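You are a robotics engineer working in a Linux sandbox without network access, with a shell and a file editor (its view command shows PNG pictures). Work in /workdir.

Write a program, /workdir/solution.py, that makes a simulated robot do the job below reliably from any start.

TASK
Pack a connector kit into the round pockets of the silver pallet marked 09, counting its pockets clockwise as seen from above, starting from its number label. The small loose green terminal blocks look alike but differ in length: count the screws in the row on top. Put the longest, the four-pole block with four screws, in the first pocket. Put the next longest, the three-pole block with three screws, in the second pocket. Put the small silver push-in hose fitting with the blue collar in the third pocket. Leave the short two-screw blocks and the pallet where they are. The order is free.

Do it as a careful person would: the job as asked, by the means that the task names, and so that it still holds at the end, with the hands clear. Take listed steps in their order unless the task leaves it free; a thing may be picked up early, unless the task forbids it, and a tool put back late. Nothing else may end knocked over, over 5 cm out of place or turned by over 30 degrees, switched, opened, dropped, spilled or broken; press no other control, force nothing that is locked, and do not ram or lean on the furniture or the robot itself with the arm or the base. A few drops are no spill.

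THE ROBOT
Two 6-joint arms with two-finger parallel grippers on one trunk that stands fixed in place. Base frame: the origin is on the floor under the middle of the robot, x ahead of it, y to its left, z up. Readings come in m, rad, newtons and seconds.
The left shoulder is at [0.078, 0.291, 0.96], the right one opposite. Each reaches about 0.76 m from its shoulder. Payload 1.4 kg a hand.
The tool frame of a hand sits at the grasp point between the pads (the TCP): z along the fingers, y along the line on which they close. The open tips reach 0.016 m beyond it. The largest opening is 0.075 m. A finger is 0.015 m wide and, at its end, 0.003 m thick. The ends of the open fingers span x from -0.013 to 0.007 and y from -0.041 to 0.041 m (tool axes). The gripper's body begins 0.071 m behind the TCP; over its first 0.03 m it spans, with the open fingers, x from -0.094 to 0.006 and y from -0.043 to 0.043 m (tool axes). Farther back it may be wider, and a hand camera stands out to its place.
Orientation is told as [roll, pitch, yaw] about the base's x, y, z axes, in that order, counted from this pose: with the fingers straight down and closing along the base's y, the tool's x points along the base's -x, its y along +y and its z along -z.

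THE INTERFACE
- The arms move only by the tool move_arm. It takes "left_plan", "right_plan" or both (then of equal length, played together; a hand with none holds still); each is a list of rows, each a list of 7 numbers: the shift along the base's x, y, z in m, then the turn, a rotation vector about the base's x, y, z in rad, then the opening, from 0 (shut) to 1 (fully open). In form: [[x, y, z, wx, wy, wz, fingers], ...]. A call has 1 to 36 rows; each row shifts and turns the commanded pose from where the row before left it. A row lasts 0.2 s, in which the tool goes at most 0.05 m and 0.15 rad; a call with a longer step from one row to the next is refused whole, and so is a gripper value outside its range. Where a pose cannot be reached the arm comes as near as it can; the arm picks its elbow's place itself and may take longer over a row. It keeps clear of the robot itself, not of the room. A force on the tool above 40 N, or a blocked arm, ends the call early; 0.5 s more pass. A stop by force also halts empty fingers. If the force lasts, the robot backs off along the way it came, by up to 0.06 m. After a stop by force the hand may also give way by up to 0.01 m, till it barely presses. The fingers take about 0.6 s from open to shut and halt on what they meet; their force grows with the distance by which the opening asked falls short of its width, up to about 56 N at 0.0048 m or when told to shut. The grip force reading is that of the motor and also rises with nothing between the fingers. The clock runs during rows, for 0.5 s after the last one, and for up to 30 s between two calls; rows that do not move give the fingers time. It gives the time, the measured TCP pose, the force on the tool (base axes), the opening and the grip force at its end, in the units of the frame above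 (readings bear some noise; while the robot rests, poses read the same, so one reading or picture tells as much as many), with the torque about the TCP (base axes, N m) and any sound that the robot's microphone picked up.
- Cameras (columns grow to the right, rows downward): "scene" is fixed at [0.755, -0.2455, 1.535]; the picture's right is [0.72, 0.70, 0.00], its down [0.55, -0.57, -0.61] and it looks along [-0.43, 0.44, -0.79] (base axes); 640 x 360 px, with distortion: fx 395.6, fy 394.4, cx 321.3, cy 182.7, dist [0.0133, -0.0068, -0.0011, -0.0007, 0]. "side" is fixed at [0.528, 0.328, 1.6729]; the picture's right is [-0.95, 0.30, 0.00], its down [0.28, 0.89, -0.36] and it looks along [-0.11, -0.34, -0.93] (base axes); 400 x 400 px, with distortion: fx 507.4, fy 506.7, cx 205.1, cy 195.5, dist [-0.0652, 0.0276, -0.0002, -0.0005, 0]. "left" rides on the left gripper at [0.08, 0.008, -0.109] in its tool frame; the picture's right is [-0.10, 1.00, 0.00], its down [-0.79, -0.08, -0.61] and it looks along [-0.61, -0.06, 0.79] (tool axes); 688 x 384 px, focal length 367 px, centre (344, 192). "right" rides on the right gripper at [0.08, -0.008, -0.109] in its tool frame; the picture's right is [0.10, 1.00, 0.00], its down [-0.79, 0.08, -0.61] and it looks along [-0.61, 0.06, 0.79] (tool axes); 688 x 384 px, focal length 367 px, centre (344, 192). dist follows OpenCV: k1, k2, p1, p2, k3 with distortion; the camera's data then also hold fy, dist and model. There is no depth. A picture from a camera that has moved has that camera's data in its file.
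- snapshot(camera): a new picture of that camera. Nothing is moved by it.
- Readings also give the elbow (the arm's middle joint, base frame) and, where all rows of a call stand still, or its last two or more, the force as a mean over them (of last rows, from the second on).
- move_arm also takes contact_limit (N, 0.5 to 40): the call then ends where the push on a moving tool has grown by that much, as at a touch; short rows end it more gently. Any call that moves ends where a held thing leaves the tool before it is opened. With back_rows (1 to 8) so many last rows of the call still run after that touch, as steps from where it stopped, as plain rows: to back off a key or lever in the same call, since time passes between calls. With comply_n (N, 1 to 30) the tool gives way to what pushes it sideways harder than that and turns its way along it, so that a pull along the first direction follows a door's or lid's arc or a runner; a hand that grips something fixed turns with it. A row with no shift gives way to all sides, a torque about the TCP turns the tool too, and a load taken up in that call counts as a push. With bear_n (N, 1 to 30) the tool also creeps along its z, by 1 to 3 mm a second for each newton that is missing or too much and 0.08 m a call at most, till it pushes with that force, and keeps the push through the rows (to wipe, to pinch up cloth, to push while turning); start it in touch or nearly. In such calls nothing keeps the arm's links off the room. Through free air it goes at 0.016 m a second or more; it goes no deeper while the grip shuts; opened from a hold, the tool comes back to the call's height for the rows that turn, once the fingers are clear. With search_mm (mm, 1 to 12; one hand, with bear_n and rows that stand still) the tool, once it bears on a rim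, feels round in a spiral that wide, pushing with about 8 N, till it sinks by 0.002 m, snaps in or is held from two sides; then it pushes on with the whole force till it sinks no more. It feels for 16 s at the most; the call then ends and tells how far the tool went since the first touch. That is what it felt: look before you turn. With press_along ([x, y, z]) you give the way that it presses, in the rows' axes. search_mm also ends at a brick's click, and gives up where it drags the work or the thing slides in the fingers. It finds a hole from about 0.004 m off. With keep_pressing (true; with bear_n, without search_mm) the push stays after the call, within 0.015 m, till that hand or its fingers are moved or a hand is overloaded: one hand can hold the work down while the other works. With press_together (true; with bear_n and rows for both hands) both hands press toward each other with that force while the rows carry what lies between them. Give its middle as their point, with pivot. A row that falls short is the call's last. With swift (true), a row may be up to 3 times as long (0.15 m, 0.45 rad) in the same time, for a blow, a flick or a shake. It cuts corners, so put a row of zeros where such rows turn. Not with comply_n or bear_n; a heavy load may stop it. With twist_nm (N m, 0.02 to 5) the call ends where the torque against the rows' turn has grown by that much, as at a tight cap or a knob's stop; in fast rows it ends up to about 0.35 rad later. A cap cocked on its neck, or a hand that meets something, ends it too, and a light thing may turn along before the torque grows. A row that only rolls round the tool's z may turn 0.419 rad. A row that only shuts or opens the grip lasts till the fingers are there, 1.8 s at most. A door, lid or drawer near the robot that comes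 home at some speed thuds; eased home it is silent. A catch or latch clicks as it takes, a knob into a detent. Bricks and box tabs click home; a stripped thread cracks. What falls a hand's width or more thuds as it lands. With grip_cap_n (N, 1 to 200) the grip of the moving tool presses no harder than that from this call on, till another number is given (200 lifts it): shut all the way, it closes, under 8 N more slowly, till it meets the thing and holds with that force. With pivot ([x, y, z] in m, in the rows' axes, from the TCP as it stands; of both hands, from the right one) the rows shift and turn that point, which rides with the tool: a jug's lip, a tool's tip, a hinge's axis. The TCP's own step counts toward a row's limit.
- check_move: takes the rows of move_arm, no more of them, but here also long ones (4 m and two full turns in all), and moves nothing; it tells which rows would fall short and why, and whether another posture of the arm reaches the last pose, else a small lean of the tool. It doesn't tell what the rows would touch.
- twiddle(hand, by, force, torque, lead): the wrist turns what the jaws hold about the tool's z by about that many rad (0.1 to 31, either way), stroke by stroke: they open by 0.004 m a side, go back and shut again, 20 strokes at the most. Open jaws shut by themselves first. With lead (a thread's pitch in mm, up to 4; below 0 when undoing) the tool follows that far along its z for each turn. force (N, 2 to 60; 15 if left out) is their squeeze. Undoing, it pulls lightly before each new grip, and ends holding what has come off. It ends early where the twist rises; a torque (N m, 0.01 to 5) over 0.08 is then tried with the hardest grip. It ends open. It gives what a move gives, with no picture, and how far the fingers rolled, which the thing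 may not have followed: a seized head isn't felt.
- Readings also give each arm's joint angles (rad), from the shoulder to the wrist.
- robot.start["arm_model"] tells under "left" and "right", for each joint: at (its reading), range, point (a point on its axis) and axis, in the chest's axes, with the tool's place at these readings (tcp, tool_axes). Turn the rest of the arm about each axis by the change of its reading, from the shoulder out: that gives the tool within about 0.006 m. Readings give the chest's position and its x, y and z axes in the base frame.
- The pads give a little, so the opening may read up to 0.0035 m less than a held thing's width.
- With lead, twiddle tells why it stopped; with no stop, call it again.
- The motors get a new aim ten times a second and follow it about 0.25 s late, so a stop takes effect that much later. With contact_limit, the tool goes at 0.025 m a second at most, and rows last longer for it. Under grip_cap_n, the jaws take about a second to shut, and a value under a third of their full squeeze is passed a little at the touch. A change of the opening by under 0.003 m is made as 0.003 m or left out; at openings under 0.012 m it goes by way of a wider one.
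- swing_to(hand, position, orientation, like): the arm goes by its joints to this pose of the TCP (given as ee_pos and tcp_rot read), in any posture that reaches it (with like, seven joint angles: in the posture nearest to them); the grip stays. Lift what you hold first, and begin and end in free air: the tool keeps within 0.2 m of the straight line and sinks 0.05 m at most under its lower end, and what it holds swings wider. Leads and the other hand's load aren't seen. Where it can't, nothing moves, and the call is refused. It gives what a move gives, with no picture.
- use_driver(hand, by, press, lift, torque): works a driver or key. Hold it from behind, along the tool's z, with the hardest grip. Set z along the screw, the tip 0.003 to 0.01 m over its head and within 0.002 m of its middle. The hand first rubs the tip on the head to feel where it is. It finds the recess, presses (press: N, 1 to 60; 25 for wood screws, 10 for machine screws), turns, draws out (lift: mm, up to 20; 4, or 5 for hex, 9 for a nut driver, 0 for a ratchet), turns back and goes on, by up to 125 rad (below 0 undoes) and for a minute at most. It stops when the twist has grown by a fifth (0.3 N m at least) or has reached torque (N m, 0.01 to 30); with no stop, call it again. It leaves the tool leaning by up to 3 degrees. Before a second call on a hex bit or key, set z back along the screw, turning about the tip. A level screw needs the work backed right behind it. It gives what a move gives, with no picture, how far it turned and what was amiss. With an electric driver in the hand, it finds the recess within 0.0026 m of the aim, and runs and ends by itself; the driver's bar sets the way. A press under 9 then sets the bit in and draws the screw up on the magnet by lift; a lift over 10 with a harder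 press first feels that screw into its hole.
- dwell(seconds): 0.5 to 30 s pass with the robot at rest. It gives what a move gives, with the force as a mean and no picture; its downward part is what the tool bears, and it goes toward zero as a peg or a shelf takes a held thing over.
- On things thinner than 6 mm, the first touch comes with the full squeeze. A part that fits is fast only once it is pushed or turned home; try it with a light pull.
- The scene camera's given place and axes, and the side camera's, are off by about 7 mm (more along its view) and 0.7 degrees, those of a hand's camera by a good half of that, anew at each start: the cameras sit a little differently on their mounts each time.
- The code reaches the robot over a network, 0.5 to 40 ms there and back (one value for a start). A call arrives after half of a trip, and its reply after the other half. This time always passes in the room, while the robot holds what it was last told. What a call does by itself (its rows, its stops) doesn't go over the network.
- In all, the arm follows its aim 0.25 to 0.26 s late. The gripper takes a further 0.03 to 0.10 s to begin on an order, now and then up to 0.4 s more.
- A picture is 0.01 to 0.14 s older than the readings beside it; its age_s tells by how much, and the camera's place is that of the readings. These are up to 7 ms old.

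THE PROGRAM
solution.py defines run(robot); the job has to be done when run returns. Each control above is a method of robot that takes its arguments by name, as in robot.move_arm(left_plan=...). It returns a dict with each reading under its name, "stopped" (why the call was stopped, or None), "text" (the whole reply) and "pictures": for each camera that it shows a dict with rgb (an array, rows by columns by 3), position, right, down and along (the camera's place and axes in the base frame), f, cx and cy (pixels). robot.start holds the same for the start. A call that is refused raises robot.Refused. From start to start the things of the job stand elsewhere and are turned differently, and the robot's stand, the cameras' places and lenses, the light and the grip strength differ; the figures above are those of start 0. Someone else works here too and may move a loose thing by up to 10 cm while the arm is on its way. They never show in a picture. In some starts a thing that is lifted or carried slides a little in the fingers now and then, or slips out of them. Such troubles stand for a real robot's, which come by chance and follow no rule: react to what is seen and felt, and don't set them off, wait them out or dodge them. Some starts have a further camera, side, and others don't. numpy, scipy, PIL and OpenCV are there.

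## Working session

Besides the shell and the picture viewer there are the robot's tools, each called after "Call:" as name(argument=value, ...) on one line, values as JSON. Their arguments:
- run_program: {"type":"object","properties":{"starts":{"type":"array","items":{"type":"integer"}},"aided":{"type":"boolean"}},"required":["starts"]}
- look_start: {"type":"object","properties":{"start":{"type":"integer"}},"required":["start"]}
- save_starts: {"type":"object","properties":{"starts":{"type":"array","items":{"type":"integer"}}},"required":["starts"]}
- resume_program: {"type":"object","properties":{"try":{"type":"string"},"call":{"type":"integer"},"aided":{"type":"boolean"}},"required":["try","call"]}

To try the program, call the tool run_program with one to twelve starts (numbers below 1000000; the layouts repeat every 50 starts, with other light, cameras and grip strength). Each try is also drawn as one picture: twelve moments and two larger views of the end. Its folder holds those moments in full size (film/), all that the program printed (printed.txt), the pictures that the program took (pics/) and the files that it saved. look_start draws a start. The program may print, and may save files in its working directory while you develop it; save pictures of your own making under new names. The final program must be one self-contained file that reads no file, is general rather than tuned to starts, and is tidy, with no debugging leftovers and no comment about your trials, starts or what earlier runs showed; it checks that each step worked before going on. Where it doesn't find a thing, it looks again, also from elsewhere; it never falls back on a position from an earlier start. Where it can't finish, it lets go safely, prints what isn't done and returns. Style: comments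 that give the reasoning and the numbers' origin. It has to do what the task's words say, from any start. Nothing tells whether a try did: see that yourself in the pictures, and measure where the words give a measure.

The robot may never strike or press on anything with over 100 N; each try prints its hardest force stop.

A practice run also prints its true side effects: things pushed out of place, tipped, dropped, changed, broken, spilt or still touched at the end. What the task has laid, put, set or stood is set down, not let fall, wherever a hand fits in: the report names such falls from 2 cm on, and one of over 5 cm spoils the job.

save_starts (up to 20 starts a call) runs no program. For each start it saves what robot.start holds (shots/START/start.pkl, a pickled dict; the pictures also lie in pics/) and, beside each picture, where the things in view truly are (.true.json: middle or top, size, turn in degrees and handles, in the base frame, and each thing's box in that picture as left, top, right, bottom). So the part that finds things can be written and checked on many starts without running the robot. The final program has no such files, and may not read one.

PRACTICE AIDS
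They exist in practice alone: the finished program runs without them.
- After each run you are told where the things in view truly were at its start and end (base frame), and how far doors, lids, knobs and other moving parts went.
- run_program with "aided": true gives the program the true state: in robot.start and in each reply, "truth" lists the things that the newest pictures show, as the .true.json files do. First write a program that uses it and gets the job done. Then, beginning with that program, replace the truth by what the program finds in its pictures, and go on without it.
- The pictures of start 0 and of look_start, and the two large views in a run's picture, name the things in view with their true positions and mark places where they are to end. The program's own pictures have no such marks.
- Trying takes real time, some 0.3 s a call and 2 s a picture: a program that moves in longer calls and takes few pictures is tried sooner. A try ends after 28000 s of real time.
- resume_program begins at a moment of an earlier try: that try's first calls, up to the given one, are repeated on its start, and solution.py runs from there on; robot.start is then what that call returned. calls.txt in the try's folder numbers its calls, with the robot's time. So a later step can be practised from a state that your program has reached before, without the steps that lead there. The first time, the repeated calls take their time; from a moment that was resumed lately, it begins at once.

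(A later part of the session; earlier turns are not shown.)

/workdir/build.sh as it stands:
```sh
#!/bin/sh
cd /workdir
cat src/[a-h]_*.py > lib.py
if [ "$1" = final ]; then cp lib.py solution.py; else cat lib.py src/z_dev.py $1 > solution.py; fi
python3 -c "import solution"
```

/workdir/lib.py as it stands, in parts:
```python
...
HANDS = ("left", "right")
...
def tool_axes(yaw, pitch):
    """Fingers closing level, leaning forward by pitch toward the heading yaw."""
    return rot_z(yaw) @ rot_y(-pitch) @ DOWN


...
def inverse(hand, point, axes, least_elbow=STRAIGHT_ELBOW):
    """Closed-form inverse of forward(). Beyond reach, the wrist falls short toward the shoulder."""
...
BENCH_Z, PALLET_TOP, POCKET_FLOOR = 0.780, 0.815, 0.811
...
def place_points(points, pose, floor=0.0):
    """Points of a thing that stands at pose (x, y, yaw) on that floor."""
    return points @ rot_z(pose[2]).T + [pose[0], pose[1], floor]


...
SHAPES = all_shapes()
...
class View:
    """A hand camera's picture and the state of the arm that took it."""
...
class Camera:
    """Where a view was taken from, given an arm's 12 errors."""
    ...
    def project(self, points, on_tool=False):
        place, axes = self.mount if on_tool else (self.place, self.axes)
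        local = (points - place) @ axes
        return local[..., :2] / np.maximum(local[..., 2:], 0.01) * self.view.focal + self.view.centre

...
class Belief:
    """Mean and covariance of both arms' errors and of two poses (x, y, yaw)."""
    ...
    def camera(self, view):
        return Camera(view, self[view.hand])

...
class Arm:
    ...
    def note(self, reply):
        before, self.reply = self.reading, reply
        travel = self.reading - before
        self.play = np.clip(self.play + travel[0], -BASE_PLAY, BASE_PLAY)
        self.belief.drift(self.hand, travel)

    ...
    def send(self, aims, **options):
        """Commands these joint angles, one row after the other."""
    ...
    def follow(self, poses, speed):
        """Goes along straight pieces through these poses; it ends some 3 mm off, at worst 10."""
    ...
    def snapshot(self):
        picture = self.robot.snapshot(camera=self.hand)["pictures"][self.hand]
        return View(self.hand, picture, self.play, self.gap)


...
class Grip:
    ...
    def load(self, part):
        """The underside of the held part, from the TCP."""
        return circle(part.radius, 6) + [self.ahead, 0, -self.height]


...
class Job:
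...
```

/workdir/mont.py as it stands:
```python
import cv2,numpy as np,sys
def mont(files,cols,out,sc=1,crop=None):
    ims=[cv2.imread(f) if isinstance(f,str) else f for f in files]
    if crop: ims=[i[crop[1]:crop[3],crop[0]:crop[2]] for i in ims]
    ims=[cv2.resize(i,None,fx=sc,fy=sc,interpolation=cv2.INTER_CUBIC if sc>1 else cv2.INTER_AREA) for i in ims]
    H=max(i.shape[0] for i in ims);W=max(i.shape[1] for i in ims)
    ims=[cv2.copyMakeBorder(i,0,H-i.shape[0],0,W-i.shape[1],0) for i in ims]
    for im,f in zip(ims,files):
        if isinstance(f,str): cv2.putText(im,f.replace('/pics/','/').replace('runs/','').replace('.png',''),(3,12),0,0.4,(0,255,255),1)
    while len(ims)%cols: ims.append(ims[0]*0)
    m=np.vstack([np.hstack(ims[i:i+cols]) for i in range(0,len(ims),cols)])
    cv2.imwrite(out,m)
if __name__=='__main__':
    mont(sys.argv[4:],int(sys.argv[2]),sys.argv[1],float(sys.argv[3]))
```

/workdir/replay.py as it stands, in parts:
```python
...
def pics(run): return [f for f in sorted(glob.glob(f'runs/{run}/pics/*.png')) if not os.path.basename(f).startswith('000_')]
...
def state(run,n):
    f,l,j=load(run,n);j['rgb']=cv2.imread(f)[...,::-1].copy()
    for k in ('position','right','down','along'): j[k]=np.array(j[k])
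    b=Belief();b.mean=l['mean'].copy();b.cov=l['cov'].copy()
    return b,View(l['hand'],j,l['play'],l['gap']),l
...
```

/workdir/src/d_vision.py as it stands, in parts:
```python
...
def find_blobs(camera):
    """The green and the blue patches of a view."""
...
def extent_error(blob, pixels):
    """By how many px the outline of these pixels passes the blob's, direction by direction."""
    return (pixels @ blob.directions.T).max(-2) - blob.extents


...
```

View /workdir/v/m.png

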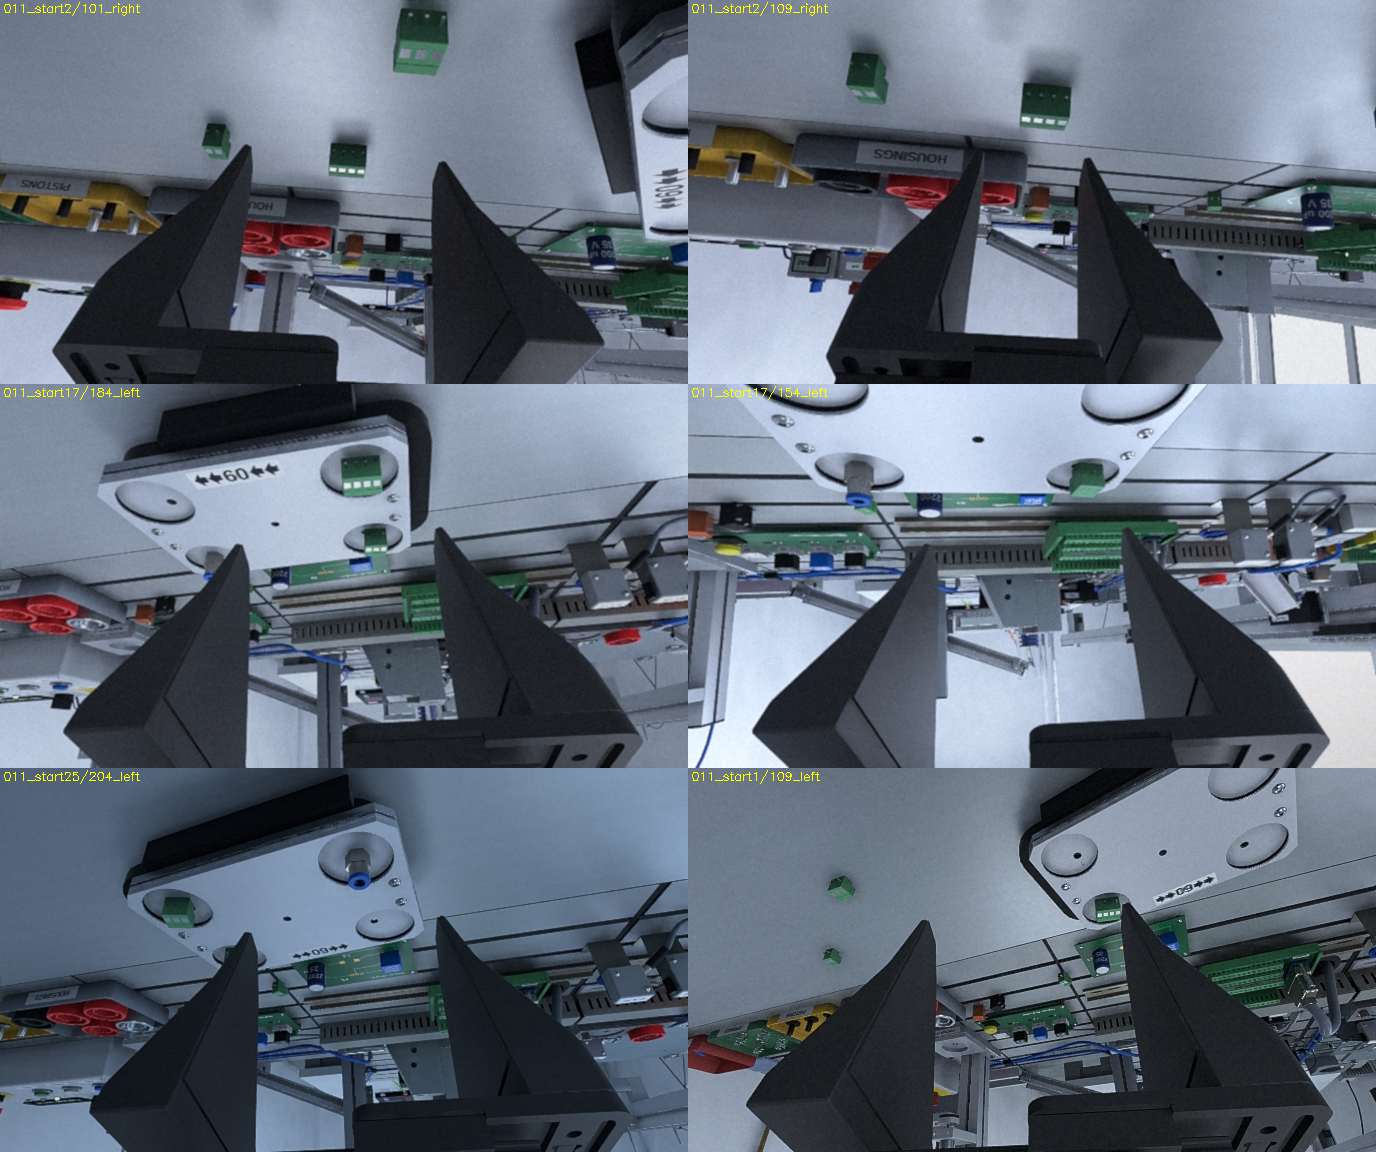

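```bash
cd /workdir && python3 - <<'E'
import pickle,numpy as np
C=pickle.load(open('runs/011_start2/calls.pkl','rb'))
for i,(k,kw,r) in enumerate(C,1):
    if 76<=i<=97 and k!='snapshot': print(i,k,len(kw.get('right_plan',[])),round(r['t'],1),np.round(r['right_ee_pos'],3),np.round(r['right_tcp_rot'],2),r['right_force'],r['right_torque'],np.round(r['right_joint angles'],2),np.round(r['right_elbow'],2))
print(C[88][2]['text'][:1200])
E
ls runs/011_start2/film; cat runs/011_start2/pics/101_right.json
```

```text
76 move_arm 3 141.3 [ 0.463 -0.14   0.971] [ 0.02 -0.19  0.22] [-1.4, -1.8, -1.0] [-0.01, 0.01, -0.03] [0.36 0.66 0.   0.96 1.32 1.57 0.14] [ 0.23 -0.24  1.17]
78 move_arm 7 143.6 [ 0.55  -0.147  0.958] [ 0.04 -0.41  0.15] [1.9, -0.3, 0.7] [0.01, 0.05, 0.03] [0.3  0.81 0.   0.78 1.14 1.58 0.13] [ 0.26 -0.24  1.14]
80 move_arm 11 146.7 [ 0.648 -0.093  0.861] [ 0.13 -0.64 -0.22] [-12.5, -6.1, -1.4] [0.04, -0.08, 0.06] [0.37 1.18 0.   0.55 0.8  1.8  0.48] [ 0.31 -0.2   1.06]
82 move_arm 11 149.8 [ 0.689 -0.132  0.865] [ 0.07 -0.8   0.49] [-14.5, -2.0, -1.8] [0.0, -0.05, -0.04] [ 0.2   1.19  0.    0.6   0.59  1.29 -0.21] [ 0.32 -0.25  1.06]
84 move_arm 7 152.1 [ 0.652 -0.103  0.864] [ 0.09 -0.66  0.15] [1.1, -0.7, 0.4] [0.03, 0.01, 0.03] [0.31 1.11 0.   0.7  0.67 1.58 0.13] [ 0.3  -0.22  1.08]
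86 move_arm 3 154.9 [ 0.65  -0.103  0.865] [ 0.09 -0.66  0.15] [-7.3, -3.0, -0.8] [0.03, -0.04, 0.02] [0.32 1.11 0.   0.69 0.68 1.58 0.13] [ 0.3  -0.22  1.08]
87 move_arm 7 156.8 [ 0.684 -0.099  0.844] [ 0.15 -0.76 -0.19] [-11.9, -5.4, -0.6] [0.05, -0.05, 0.06] [0.34 1.24 0.   0.56 0.59 1.79 0.39] [ 0.31 -0.21  1.05]
89 move_arm 5 158.3 [ 0.681 -0.098  0.821] [ 0.13 -0.73 -0.18] [9.4, 3.0, -1.0] [-0.01, 0.08, 0.02] [0.35 1.31 0.   0.49 0.63 1.8  0.4 ] [ 0.32 -0.21  1.03]
90 swing_to 0 159.1 [ 0.679 -0.1    0.811] [ 0.12 -0.72 -0.18] [14.0, 4.5, -0.4] [0.01, 0.12, 0.03] [0.35 1.32 0.   0.51 0.62 1.8  0.4 ] [ 0.32 -0.21  1.03]
91 move_arm 10 161.6 [ 0.676 -0.105  0.841] [ 0.14 -0.71 -0.2 ] [-13.4, -4.4, -3.0] [-0.01, -0.09, 0.02] [0.33 1.26 0.   0.51 0.68 1.78 0.4 ] [ 0.32 -0.21  1.04]
92 move_arm 5 163.2 [ 0.642 -0.09   0.841] [ 0.1  -0.64 -0.2 ] [16.7, 6.6, -1.6] [-0.03, 0.12, 0.03] [0.38 1.15 0.   0.68 0.7  1.82 0.47] [ 0.3  -0.2   1.07]
93 move_arm 3 164.5 [ 0.646 -0.088  0.855] [ 0.12 -0.67 -0.22] [9.7, 3.7, -0.9] [-0.01, 0.09, 0.0] [0.38 1.13 0.   0.69 0.68 1.83 0.48] [ 0.3  -0.2   1.07]
95 move_arm 11 167.7 [ 0.658 -0.119  0.87 ] [ 0.04 -0.67  0.52] [-13.6, -2.0, -0.4] [0.01, -0.02, -0.11] [ 0.26  1.19  0.    0.51  0.8   1.36 -0.22] [ 0.32 -0.23  1.06]
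97 move_arm 7 170.0 [ 0.674 -0.082  0.864] [ 0.12 -0.81  0.15] [14.6, 3.7, -0.2] [-0.07, 0.06, 0.04] [0.34 1.1  0.   0.8  0.44 1.58 0.13] [ 0.3  -0.22  1.08]
t: 158.3
left_ee_pos: [0.3097, 0.4812, 1.0038]
left_tcp_rot: [0.03, -0.269, 0.536]
left_force: [1.5, -0.4, 0.0]
left_torque: [0.02, 0.02, 0.04]
left_finger_gap: 0.0748
left_grip_force: 0.0
left_joint angles: [-0.613, 0.059, 0.0, 1.66, 1.154, 1.58, -0.073]
left_elbow: [0.0892, 0.3201, 1.224]
right_ee_pos: [0.6814, -0.0982, 0.8214]
right_tcp_rot: [0.127, -0.731, -0.185]
right_force: [9.4, 3.0, -1.0]
right_torque: [-0.01, 0.08, 0.02]
right_finger_gap: 0.0397
right_grip_force: 0.1
right_joint angles: [0.346, 1.311, 0.0, 0.494, 0.627, 1.799, 0.398]
right_elbow: [0.3189, -0.2068, 1.0279]
right joints allow a turn about the tool's z of: [1.571, -0.349]
chest position: [-0.0, 0.0001, 0.96]
chest axes: [[1.0, 0.0, 0.0], [0.0, 1.0, 0.0], [0.0, 0.0, 1.0]]
stops so far: 1, the hardest at 40 N
stopped in row 5 (right hand): the force on the tool passed its limit at 40 N (the readings are from after the stop); the commanded pose is now the measured one
00_0s.png
01_20s.png
02_42s.png
03_60s.png
04_77s.png
05_100s.png
06_116s.png
07_144s.png
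08_173s.png
09_205s.png
10_245s.png
11_293s.png
{"position": [0.5165, -0.0846, 0.9006], "right": [0.0701, 0.9966, 0.0431], "down": [0.2551, -0.0597, 0.9651], "along": [0.9644, -0.0566, -0.2584], "f": 367.2, "cx": 344.0, "cy": 192.0, "age_s": 0.018}
```

View /workdir/runs/011_start2/film.png

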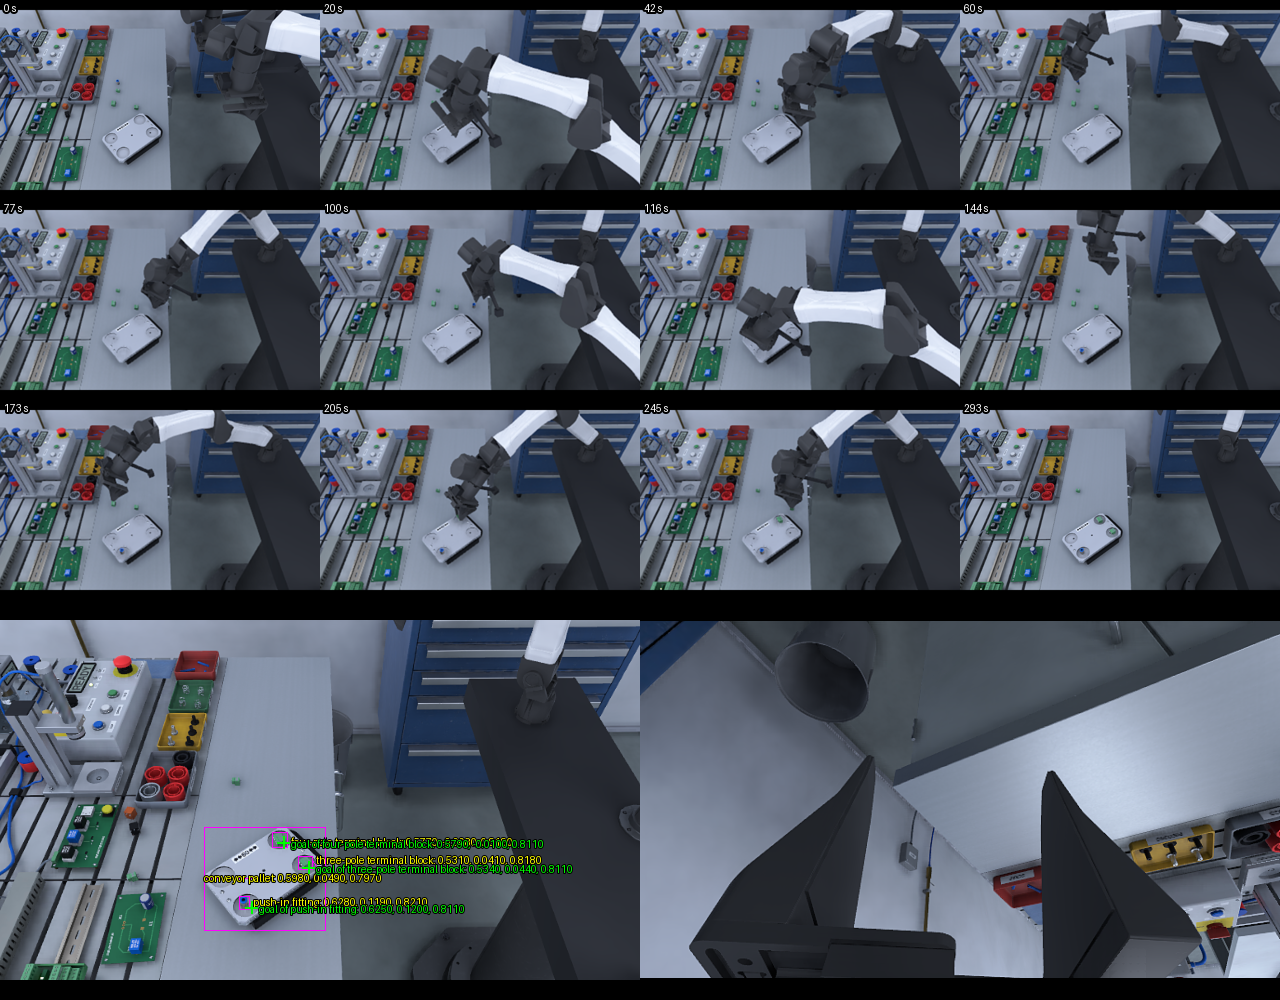

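```bash
cd /workdir && cat > t23.py <<'E'
from replay import *
from scipy.optimize import least_squares
run='011_start2'
S={s.poles:s for s in SHAPES if s.poles}
T={4:(.686,-.11),3:(.596,-.09),2:(.676,-.18)};off=np.array([-.009,-.004])
for n in (81,83,85,88,94,96,98,100):
    try: b,v,l=state(run,n)
    except ValueError: continue
    c=b.camera(v);B=[x for x in find_blobs(c) if x.colour=='green'];pairs=[]
    for k,xy in T.items():
        P=place_points(S[k].painted,np.r_[xy+off,0],BENCH_Z);e=c.project(P).mean(0)
        bl=min(B,key=lambda x:np.linalg.norm(x.centre-e))
        if np.linalg.norm(bl.centre-e)<70 and 0<e[1]<300: pairs.append((P,bl,k,(bl.centre-e).round()))
    def f(x): 
        cam=Camera(v,b[v.hand]+np.r_[x[:4],0,0,np.zeros(6)])
        return np.r_[np.concatenate([extent_error(bl,cam.project(P))-1 for P,bl,*_ in pairs]),x*30]
    r=least_squares(f,np.zeros(4));c2=Camera(v,b[v.hand]+np.r_[r.x,0,0,np.zeros(6)])
    print(n,[(p[2],p[3]) for p in pairs],'dq',r.x*1e3,'dcam',(c2.place-c.place)*1e3,'rms',np.sqrt(np.mean(r.fun**2)).round(2),'age',load(run,n)[2]['age_s'],'q',v.q*1e3)
E
python3 t23.py; grep -E " r (to|  )" runs/011_start2/log.txt | awk '$1>163' | cut -c1-110 | head -40
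```

```text
81 [(4, array([ 6., 48.])), (2, array([12., 48.]))] dq [ 1.   5.2 44.7 13. ] dcam [ -9.8  -3.2 -11.3] rms 0.76 age 0.018 q [ 366.9 1177.9  555.   792.9 -228.7  478.9]
83 [(4, array([-6.,  0.]))] dq [ 0.1 -6.2  6.1  9.3] dcam [-2.3 -0.4  1.6] rms 0.5 age 0.018 q [ 209.4 1178.2  610.8  581.3  276.4 -204.8]
85 [(4, array([ 4., -5.])), (2, array([ 3., -7.]))] dq [ -2.7  14.8 -36.1  21.3] dcam [ 2.  -0.7  1.9] rms 0.69 age 0.031 q [ 313.5 1102.6  704.6  664.6  -11.9  133.3]
88 [(4, array([7., 5.])), (2, array([11.,  6.]))] dq [-3.  -8.1 15.   6. ] dcam [-2.4 -2.4  0.5] rms 0.68 age 0.033 q [ 341.9 1235.   571.5  585.1 -225.   389.3]
94 [(4, array([ 2., -2.])), (2, array([ 1., -2.]))] dq [ -1.9   8.2 -15.7   8.2] dcam [ 1.1 -0.5 -0.1] rms 0.71 age 0.045 q [ 382.4 1126.2  692.6  680.8 -255.3  475.2]
96 [(4, array([-15.,  51.]))] dq [-3.5  5.5 31.2 41. ] dcam [-12.   -4.8  -8. ] rms 0.43 age 0.027 q [ 258.9 1180.4  522.7  798.4  207.1 -214.2]
 163.2 r to [ 636.  -101.2  846.3   -3.1   36. ] err [-10.4  -4.7 -21.9   0.2  -3.6]
 167.7 r to [ 641.4 -130.6  848.5   36.9   33. ] err [2.5 1.8 4.7 0.1 0.7]
 170.0 r to [662.3 -96.8 849.7  17.9  42. ] err [-0.8 -0.4 -7.2  0.1 -0.5]
 172.9 r to [661.4 -97.1 870.6  18.1  41.5] err [1.3 0.7 7.8 0.1 0.8]
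 176.6 r to [ 449.5 -156.   966.    19.2    6. ] err [-3.4  0.4 -3.7 -0.1 -1. ]
 181.0 r to [ 631.1 -103.8  846.3   -3.2   36. ] err [3.  2.  1.9 0.2 0.7]
 184.1 r to [ 638.2 -131.2  848.5   36.9   33. ] err [-1.  -0.7 -2.4 -0.  -0.1]
 189.4 r to [ 668.6 -113.   829.3    0.3   40. ] err [-1.9 -0.9 -0.4  0.2 -0.3]
 191.2 r   app [ 669.8 -112.3  817.3] err [0.9 0.8 2.2]
 192.7 r   app [ 670.9 -111.8  808.3] err [-1.7  0.3 -4.5]
 193.9 r   app [ 671.8 -111.6  802.3] err [2.  2.  5.6]
 195.2 r   app [ 671.8 -111.6  801.3] err [-1.2  0.6 -6.4]
 196.4 r   LOW [ 671.8 -111.6  801.3] err [-1.4  0.5 -6.5] [ 0.9 -0.3]
 200.0 r to [ 670.5 -111.6  808.9    0.2   39.9] err [-1.4  0.7 -2.7  0.  -0.3]
 204.1 r to [559.1 -17.7 843.8  29.5  40. ] err [-1.6  1.6 -5.8  0.2 -0.5]
 205.4 r   app [559.3 -17.5 835.8] err [-0.5  0.1  1.3]
 206.8 r   app [559.3 -17.5 829.8] err [0.2 0.1 4.7]
 208.3 r   app [559.3 -17.5 824.8] err [0.6 0.8 6.1]
 209.6 r   app [559.3 -17.5 825.8] err [0.9 0.7 2.7]
 210.7 r   LOW [559.3 -17.5 825.8] err [0.9 1.1 2.8] [0.4 0.6]
 214.3 r to [559.3 -15.9 856.5  29.9  40.5] err [-1.8 -0.4 -3.1  0.3 -0.5]
 216.2 r to [535.8 -20.4 885.   29.6  24. ] err [-4.1 -1.6 -4.   0.1 -1.1]
 220.8 r to [549.2 -88.6 871.7   1.2  18. ] err [-1.   0.2  0.8 -0.   0.1]
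 224.0 r to [ 564.8 -102.9  856.7   41.4   18. ] err [-1.3  0.5 -0.4  0.  -0.3]
 226.3 r to [516.2 -83.8 859.4  24.4   9. ] err [-1.3 -0.1  0.7 -0.1 -0.1]
 231.2 r to [526.  -86.6 830.1   5.3  26. ] err [2.6 2.1 2.1 0.1 0.8]
 233.7 r to [528.6 -84.5 860.1   5.4  26.8] err [-0.9  0.1 -1.3  0.1 -0.3]
 235.5 r to [513.9 -79.4 858.7   4.4  12. ] err [-0.4  0.1  0.5 -0.1 -0.2]
 239.8 r to [512.9 -90.6 859.4  44.5   9. ] err [-0.7  0.1  1.5 -0.  -0.1]
 245.4 r to [523.  -87.9 830.1   4.7  26. ] err [-0.6  0.4 -3.1 -0.1 -0.2]
 247.0 r   app [523.2 -88.  818.1] err [-0.1  0.8  4.4]
 248.8 r   app [523.4 -88.2 809.1] err [1.1 1.7 6.9]
 250.6 r   app [523.5 -88.2 803.1] err [1.  1.7 2.9]
 251.9 r   app [523.5 -88.2 802.1] err [-0.2  1.4 -1.5]
 253.0 r   LOW [523.5 -88.2 802.1] err [-1.1  1.1 -2.1] [0.4 1.2]
 256.6 r to [522.4 -87.5 813.9   4.7  27.2] err [-1.1 -0.4 -3.2  0.1 -0.2]
 260.6 r to [518.4  38.7 848.9  36.5  26. ] err [-0.5 -0.1  1.2  0.   0. ]
 262.3 r   app [518.3  38.3 840.9] err [ 0.6 -0.3  1.3]
 263.6 r   app [518.3  38.3 834.9] err [ 0.2  0.9 -2.8]
 264.7 r   app [518.3  38.3 829.9] err [0.6 1.2 1.9]Traceback (most recent call last):
  File "/workdir/t23.py", line 17, in <module>
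    r=least_squares(f,np.zeros(4));c2=Camera(v,b[v.hand]+np.r_[r.x,0,0,np.zeros(6)])
    return func(*args, **kwargs)
    vector_fun = VectorFunction(
        fun_wrapped,
    ...<6 lines>...
        workers=workers
    )
    self._update_fun()
    ~~~~~~~~~~~~~~~~^^
    self.f = self.fun_wrapped(xp_copy(self.x))
             ~~~~~~~~~~~~~~~~^^^^^^^^^^^^^^^^^
    return np.atleast_1d(self.fun(x))
                         ~~~~~~~~^^^
    return self.f(x, *self.args, **self.kwargs)
           ~~~~~~^^^^^^^^^^^^^^^^^^^^^^^^^^^^^^
  File "/workdir/t23.py", line 16, in f
    return np.r_[np.concatenate([extent_error(bl,cam.project(P))-1 for P,bl,*_ in pairs]),x*30]
                 ~~~~~~~~~~~~~~^^^^^^^^^^^^^^^^^^^^^^^^^^^^^^^^^^^^^^^^^^^^^^^^^^^^^^^^^^
ValueError: need at least one array to concatenate
```

```bash
cd /workdir && cat > x3.py <<'E'
def experiment(robot):
    import time
    r=robot.start; print(r['t'], r['right_joint angles'], r['right_force'])
    for i in range(14):
        r=robot.snapshot(camera='right'); print(round(r.get('t',-1),3), r.get('right_joint angles'), r.get('right_force'), r['pictures']['right']['position'], r['pictures']['right'].get('age_s'))
        time.sleep(.03 if i<9 else .4)
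    for i in range(3):
        r=robot.dwell(seconds=.5); print(round(r['t'],3), r['right_joint angles'], r['right_force'])
E
./build.sh x3.py
```

```text
(no output)
```

Call:
resume_program(try="011_start2", call=80)

```text
start 2: the program ran to its end; ended at 152 s after 17 calls; force stops 0; side effects: none; picture: runs/012_start2/film.png
truly, at the start (base frame, m): four-pole terminal block middle [0.686, -0.11, 0.787], turned -90.0 degrees; front right pocket of pallet nine top [0.579, -0.01, 0.811], turned -50.0 degrees; three-pole terminal block middle [0.596, -0.09, 0.787], turned -90.0 degrees; front left pocket of pallet nine top [0.534, 0.044, 0.811], turned -50.0 degrees; push-in fitting middle [0.683, -0.227, 0.79], turned -75.0 degrees; rear left pocket of pallet nine top [0.625, 0.12, 0.811], turned -50.0 degrees; conveyor pallet middle [0.598, 0.049, 0.797], turned -50.0 degrees; two-pole terminal block middle [0.676, -0.18, 0.787], turned -90.0 degrees
truly, at the end (base frame, m): four-pole terminal block middle [0.686, -0.11, 0.787], turned -90.0 degrees; front right pocket of pallet nine top [0.579, -0.01, 0.811], turned -50.0 degrees; three-pole terminal block middle [0.596, -0.09, 0.787], turned -90.0 degrees; front left pocket of pallet nine top [0.534, 0.044, 0.811], turned -50.0 degrees; push-in fitting middle [0.628, 0.119, 0.821], turned -76.0 degrees; rear left pocket of pallet nine top [0.625, 0.12, 0.811], turned -50.0 degrees; conveyor pallet middle [0.598, 0.049, 0.797], turned -50.0 degrees; two-pole terminal block middle [0.676, -0.18, 0.787], turned -90.0 degrees; cylinder housing middle [0.792, -0.138, 0.796], turned -90.0 degrees; cylinder housing middle [0.792, -0.185, 0.796], turned -53.0 degrees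; parts tray middle [0.815, -0.185, 0.791], turned -90.0 degrees; cylinder housing middle [0.792, -0.232, 0.796], turned -16.0 degrees; cylinder housing middle [0.838, -0.138, 0.796], turned 21.0 degrees; cylinder housing middle [0.838, -0.185, 0.796], turned 58.0 degrees; plug-in relay middle [0.852, -0.056, 0.789], turned -70.0 degrees; plug-in relay middle [0.87, -0.094, 0.789], turned -105.0 degrees
146.7 [0.368, 1.185, 0.0, 0.545, 0.798, 1.798, 0.478] [-11.7, -5.8, -1.2]
-1 None None [ 0.5 -0.1  0.9] 0.018
-1 None None [ 0.5 -0.1  0.9] 0.045
-1 None None [ 0.5 -0.1  0.9] 0.018
-1 None None [ 0.5 -0.1  0.9] 0.044
-1 None None [ 0.5 -0.1  0.9] 0.027
-1 None None [ 0.5 -0.1  0.9] 0.044
-1 None None [ 0.5 -0.1  0.9] 0.037
-1 None None [ 0.5 -0.1  0.9] 0.02
-1 None None [ 0.5 -0.1  0.9] 0.027
-1 None None [ 0.5 -0.1  0.9] 0.02
-1 None None [ 0.5 -0.1  0.9] 0.038
-1 None None [ 0.5 -0.1  0.9] 0.022
-1 None None [ 0.5 -0.1  0.9] 0.041
-1 None None [ 0.5 -0.1  0.9] 0.035
150.3 [0.368, 1.185, 0.0, 0.524, 0.801, 1.798, 0.476] [-7.7, -4.6, 0.3]
151.3 [0.368, 1.187, 0.0, 0.524, 0.801, 1.798, 0.476] [-8.3, -4.2, -0.5]
152.3 [0.368, 1.187, 0.0, 0.524, 0.803, 1.798, 0.478] [-7.3, -3.7, -0.6]
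t=152.3 calls=17 pics=0 cpu=0
```

```bash
cd /workdir && python3 - <<'E'
from replay import *
import json
F=pics('012_start2');print(len(F))
for f in F:
    j=json.load(open(f[:-4]+'.json'));j['rgb']=cv2.imread(f)[...,::-1].copy()
    for k in ('position','right','down','along'): j[k]=np.array(j[k])
    v=View('right',j,0,.075);c=Belief().camera(v)
    B=[x.centre.round(1) for x in find_blobs(c) if x.colour=='green' and abs(x.centre[0]-345)<25 and x.centre[1]<200]
    print(f[-14:],j['age_s'],(v.q*1e3).round(),B)
print(open('runs/012_start2/calls.txt').read()[-500:])
E
```

```text
14
/102_right.png 0.018 [ 369. 1177.  556.  793. -228.  478.] [array([347.3, 160.3])]
/103_right.png 0.045 [ 369. 1181.  553.  797. -228.  479.] [array([347.3, 160.3])]
/104_right.png 0.018 [ 369. 1181.  555.  797. -228.  479.] [array([347.4, 158.5])]
/105_right.png 0.044 [ 369. 1180.  556.  797. -228.  478.] [array([347.2, 156.8])]
/106_right.png 0.027 [ 369. 1181.  554.  798. -228.  479.] [array([346.7, 151.8])]
/107_right.png 0.044 [ 369. 1181.  553.  798. -228.  478.] [array([346.5, 148.7])]
/108_right.png 0.037 [ 369. 1178.  557.  795. -228.  478.] [array([345.7, 142.7])]
/109_right.png 0.02 [ 369. 1178.  557.  795. -228.  478.] [array([345.3, 137.1])]
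/110_right.png 0.027 [ 369. 1178.  558.  795. -228.  478.] [array([344.8, 134.3])]
/111_right.png 0.02 [ 369. 1179.  557.  796. -228.  478.] [array([344.4, 129.4])]
/112_right.png 0.038 [ 370. 1179.  534.  797. -228.  478.] [array([341.8, 105.5])]
/113_right.png 0.022 [ 370. 1179.  535.  797. -228.  478.] [array([341.8, 105.5])]
/114_right.png 0.041 [ 370. 1180.  534.  798. -228.  479.] [array([341.8, 105.4])]
/115_right.png 0.035 [ 370. 1180.  534.  798. -228.  479.] [array([341.6, 105.4])]
move_arm
73 128.7 s snapshot
74 135.1 s move_arm
75 140.0 s move_arm
76 141.3 s move_arm
77 141.3 s snapshot
78 143.6 s move_arm
79 143.6 s snapshot
80 146.7 s move_arm
81 146.8 s snapshot
82 146.8 s snapshot
83 146.8 s snapshot
84 146.9 s snapshot
85 147.0 s snapshot
86 147.0 s snapshot
87 147.1 s snapshot
88 147.1 s snapshot
89 147.2 s snapshot
90 147.2 s snapshot
91 147.6 s snapshot
92 148.1 s snapshot
93 148.5 s snapshot
94 148.9 s snapshot
95 150.3 s dwell
96 151.3 s dwell
97 152.3 s dwell
```

```bash
cd /workdir && python3 mont.py v/m.png 2 1.0 runs/012_start2/pics/102_right.png runs/012_start2/pics/113_right.png; python3 - <<'E'
from replay import *
import glob
# all big end errors vs elbow, all runs
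for run in sorted(glob.glob('runs/01[01]_*')):
    C=pickle.load(open(run+'/calls.pkl','rb'));
    el={h:[r[h+'_joint angles'][3] for k,kw,r in C if k=='move_arm' and h+'_plan' in kw] for h in HANDS}
    F={h:[np.linalg.norm(r[h+'_force']) for k,kw,r in C if k=='move_arm' and h+'_plan' in kw] for h in HANDS}
    print(run,{h:(min(el[h]),sum(e<.6 for e in el[h]),round(max(F[h]))) for h in HANDS}, [l[:60] for l in open(run+'/log.txt') if 'part False' in l][:3])
E
```

```text
runs/010_start0 {'left': (0.485, 8, 13), 'right': (0.578, 1, 17)} []
runs/010_start15 {'left': (0.517, 10, 12), 'right': (0.527, 7, 9)} []
runs/010_start17 {'left': (0.572, 22, 13), 'right': (0.527, 1, 9)} [' 240.8  part False s=25.0 e=1.84 n=24 bias=-6.8 fit(574,13,-', ' 260.5  part False s=25.5 e=1.93 n=24 bias=-6.8 fit(574,14,4', ' 280.4  part False s=24.6 e=1.84 n=24 bias=-6.9 fit(575,13,5']
runs/011_start1 {'left': (0.529, 1, 13), 'right': (0.588, 1, 10)} [' 170.4  part False s=23.5 e=1.03 n=24 bias=-2.0 thr(562,-82,']
runs/011_start17 {'left': (0.494, 6, 14), 'right': (0.504, 9, 16)} [' 116.3  part False s=6.5 e=2.74 n=24 bias=3.7 thr(603,-46,-0']
runs/011_start2 {'left': (0.408, 8, 15), 'right': (0.494, 13, 18)} [' 149.8  part False s=20.0 e=0.73 n=24 bias=-0.0 fou(738,-109', ' 167.7  part False s=21.7 e=1.24 n=24 bias=-0.4 fou(678,-113', ' 170.0  part False s=39.9 e=2.79 n=24 bias=-4.5 fou(729,-84,']
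runs/011_start25 {'left': (0.45, 13, 10), 'right': (0.506, 7, 15)} []
runs/011_start3 {'left': (0.545, 9, 12), 'right': (0.476, 4, 13)} []
runs/011_start4 {'left': (0.471, 10, 13), 'right': (0.572, 1, 15)} []
runs/011_start5 {'left': (0.534, 3, 9), 'right': (0.518, 4, 10)} []
runs/011_start6 {'left': (0.522, 4, 12), 'right': (0.56, 4, 9)} []
```

View /workdir/v/m.png

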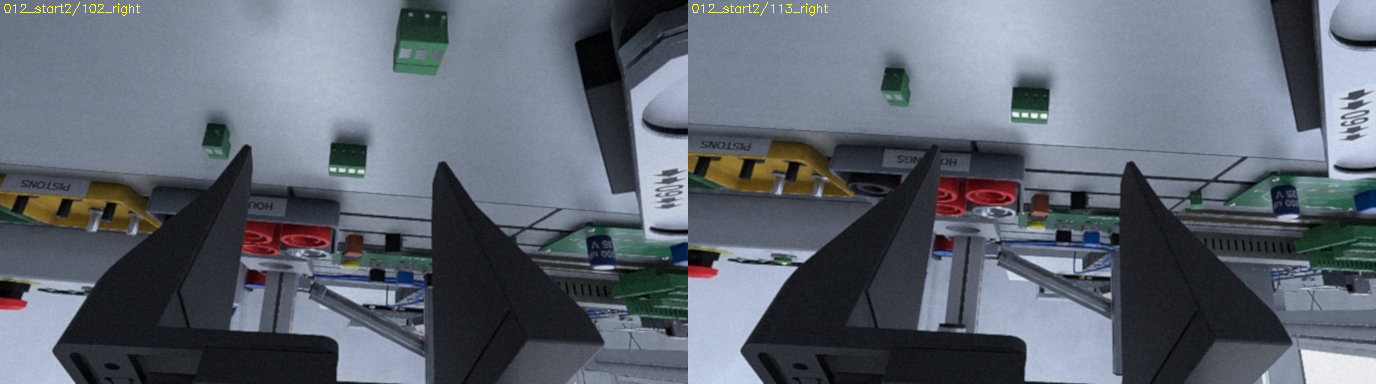

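```bash
cd /workdir && python3 - <<'E'
from replay import *
C=pickle.load(open('runs/011_start2/calls.pkl','rb'))
np.set_printoptions(precision=4,suppress=True)
print(np.array(C[79][1]['right_plan']))
b,v,l=state('011_start2',81);print(b['right']*1e3)
E
cat > x4.py <<'E'
def drift(a, b):
    f = lambda v: cv2.GaussianBlur(v.gray, (0, 0), 1.5).astype(np.float32)
    A, B = f(a), f(b); t = A[150:260, 290:400]
    r = cv2.matchTemplate(B[70:330, 270:420], t, cv2.TM_CCOEFF_NORMED); y, x = np.unravel_index(r.argmax(), r.shape)
    return int(y + 70 - 150)
def experiment(robot):
    job = Job(robot); a = job.arms['right']; job.parked.add('left')
    A = np.array([.55, -.147, .958, .15, .41])
    def B(elbow, z=.861, pitch=.64):
        p = np.array([.70, -.07, z, -.22, pitch]); d = np.array([np.cos(.34), np.sin(.34), 0, 0, 0])
        while inverse('right', p[:3], tool_axes(*p[3:]))[2] < elbow: p = p - .0005 * d
        return p
    for tag, goal, speed in [('e.53', B(.53), .16), ('e.53', B(.53), .16), ('slow', B(.53), .06), ('e.62', B(.62), .16), ('e.75', B(.75), .16), ('e.9', B(.9), .16), ('high', B(.53, .92), .16), ('p.85', B(.53, .861, .85), .16)]:
        a.follow([A], .16); a.send([a.aim] * 3)
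        a.follow([goal], speed); q0 = a.reading; f0 = a.reply['right_force']; v0 = a.snapshot()
        a.note(robot.dwell(seconds=1.5)); v1 = a.snapshot()
        print(tag, 'drift px', drift(v0, v1), 'q', (q0[1:4]*1e3).round(), 'dq', ((a.reading - q0)[1:4]*1e3).round(), 'aim-q', ((a.aim-a.reading)[1:4]*1e3).round(), f0, a.reply['right_force'])
E
./build.sh x4.py
```

```text
[[ 0.0017  0.0034 -0.0079  0.0149  0.0067 -0.009   1.    ]
 [ 0.0059  0.0086 -0.0073 -0.0054 -0.0217 -0.0171  1.    ]
 [ 0.0109  0.0058 -0.0106  0.0096 -0.0268 -0.0376  1.    ]
 [ 0.0175  0.0085 -0.0057  0.0177 -0.0535 -0.0458  1.    ]
 [ 0.0145  0.0077 -0.0139  0.0107 -0.0355 -0.05    1.    ]
 [ 0.0144  0.0077 -0.0139  0.0089 -0.0357 -0.0502  1.    ]
 [ 0.0132  0.0071 -0.0128  0.0066 -0.0328 -0.0463  1.    ]
 [ 0.0108  0.0058 -0.0106  0.0043 -0.027  -0.0383  1.    ]
 [ 0.0073  0.0039 -0.0072  0.0023 -0.0183 -0.026   1.    ]
 [-0.001   0.     -0.0046 -0.0059  0.01   -0.0096  1.    ]
 [ 0.      0.      0.      0.      0.      0.      1.    ]]
[  -9.1166   13.2039    2.8224   69.6345    2.8131 -119.2362    2.6496   -1.3365    0.2234   -2.5697   -6.1355   -4.6812]
```

Call:
resume_program(try="011_start2", call=78)

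```text
start 2: the program ran to its end; ended at 214 s after 50 calls; force stops 0; side effects: none; picture: runs/013_start2/film.png
truly, at the start (base frame, m): four-pole terminal block middle [0.686, -0.11, 0.787], turned -90.0 degrees; front right pocket of pallet nine top [0.579, -0.01, 0.811], turned -50.0 degrees; three-pole terminal block middle [0.596, -0.09, 0.787], turned -90.0 degrees; front left pocket of pallet nine top [0.534, 0.044, 0.811], turned -50.0 degrees; push-in fitting middle [0.683, -0.227, 0.79], turned -75.0 degrees; rear left pocket of pallet nine top [0.625, 0.12, 0.811], turned -50.0 degrees; conveyor pallet middle [0.598, 0.049, 0.797], turned -50.0 degrees; two-pole terminal block middle [0.676, -0.18, 0.787], turned -90.0 degrees
truly, at the end (base frame, m): four-pole terminal block middle [0.689, -0.051, 0.787], turned -87.0 degrees; front right pocket of pallet nine top [0.579, -0.01, 0.811], turned -50.0 degrees; three-pole terminal block middle [0.596, -0.09, 0.787], turned -90.0 degrees; front left pocket of pallet nine top [0.534, 0.044, 0.811], turned -50.0 degrees; push-in fitting middle [0.628, 0.119, 0.821], turned -76.0 degrees; rear left pocket of pallet nine top [0.625, 0.12, 0.811], turned -50.0 degrees; conveyor pallet middle [0.598, 0.049, 0.797], turned -50.0 degrees; two-pole terminal block middle [0.676, -0.18, 0.787], turned -90.0 degrees; cylinder housing middle [0.792, -0.138, 0.796], turned -90.0 degrees; cylinder housing middle [0.792, -0.185, 0.796], turned -53.0 degrees; parts tray middle [0.815, -0.185, 0.791], turned -90.0 degrees; cylinder housing middle [0.838, -0.138, 0.796], turned 21.0 degrees; cylinder housing middle [0.792, -0.232, 0.796], turned -16.0 degrees; plug-in relay middle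 [0.852, -0.056, 0.789], turned -70.0 degrees; cylinder housing middle [0.838, -0.185, 0.796], turned 58.0 degrees; plug-in relay middle [0.87, -0.094, 0.789], turned -105.0 degrees
e.53 drift px -21 q [1157.  588.  861.] dq [  4. -17.   4.] aim-q [ 34. -49.  28.] [-13.0, -7.0, -0.9] [-12.0, -6.5, -1.4]
e.53 drift px -42 q [1171.  549.  877.] dq [ 20. -39.  18.] aim-q [ 4. 13. -3.] [-14.1, -6.9, -1.8] [-8.1, -4.9, -1.2]
slow drift px -1 q [1188.  520.  894.] dq [ 10. -18.   8.] aim-q [ -2.  20. -10.] [-10.4, -5.7, -1.6] [-5.1, -3.0, -1.2]
e.62 drift px 0 q [1140.  609.  850.] dq [ 0. -1.  0.] aim-q [ 9.  4. -1.] [-7.2, -4.2, -1.2] [-6.4, -4.1, -0.3]
e.75 drift px 0 q [1073.  744.  768.] dq [ 0. -1.  0.] aim-q [ 6.  2. -2.] [-6.7, -3.5, 0.3] [-6.1, -3.9, -0.4]
e.9 drift px 0 q [993. 886. 700.] dq [-0.  1. -0.] aim-q [10.  7. -3.] [-5.3, -3.2, 0.8] [-2.4, -2.2, -0.2]
high drift px -22 q [1060.  544. 1003.] dq [  2. -15.   1.] aim-q [9. 0. 8.] [-10.9, -5.5, -3.0] [-7.5, -3.1, -1.2]
p.85 drift px -35 q [1219.  575.  621.] dq [  4. -14.   4.] aim-q [ 20. -32.  22.] [-11.4, -6.7, -0.6] [-10.8, -5.7, -0.8]
t=214.1 calls=50 pics=16 cpu=1
```

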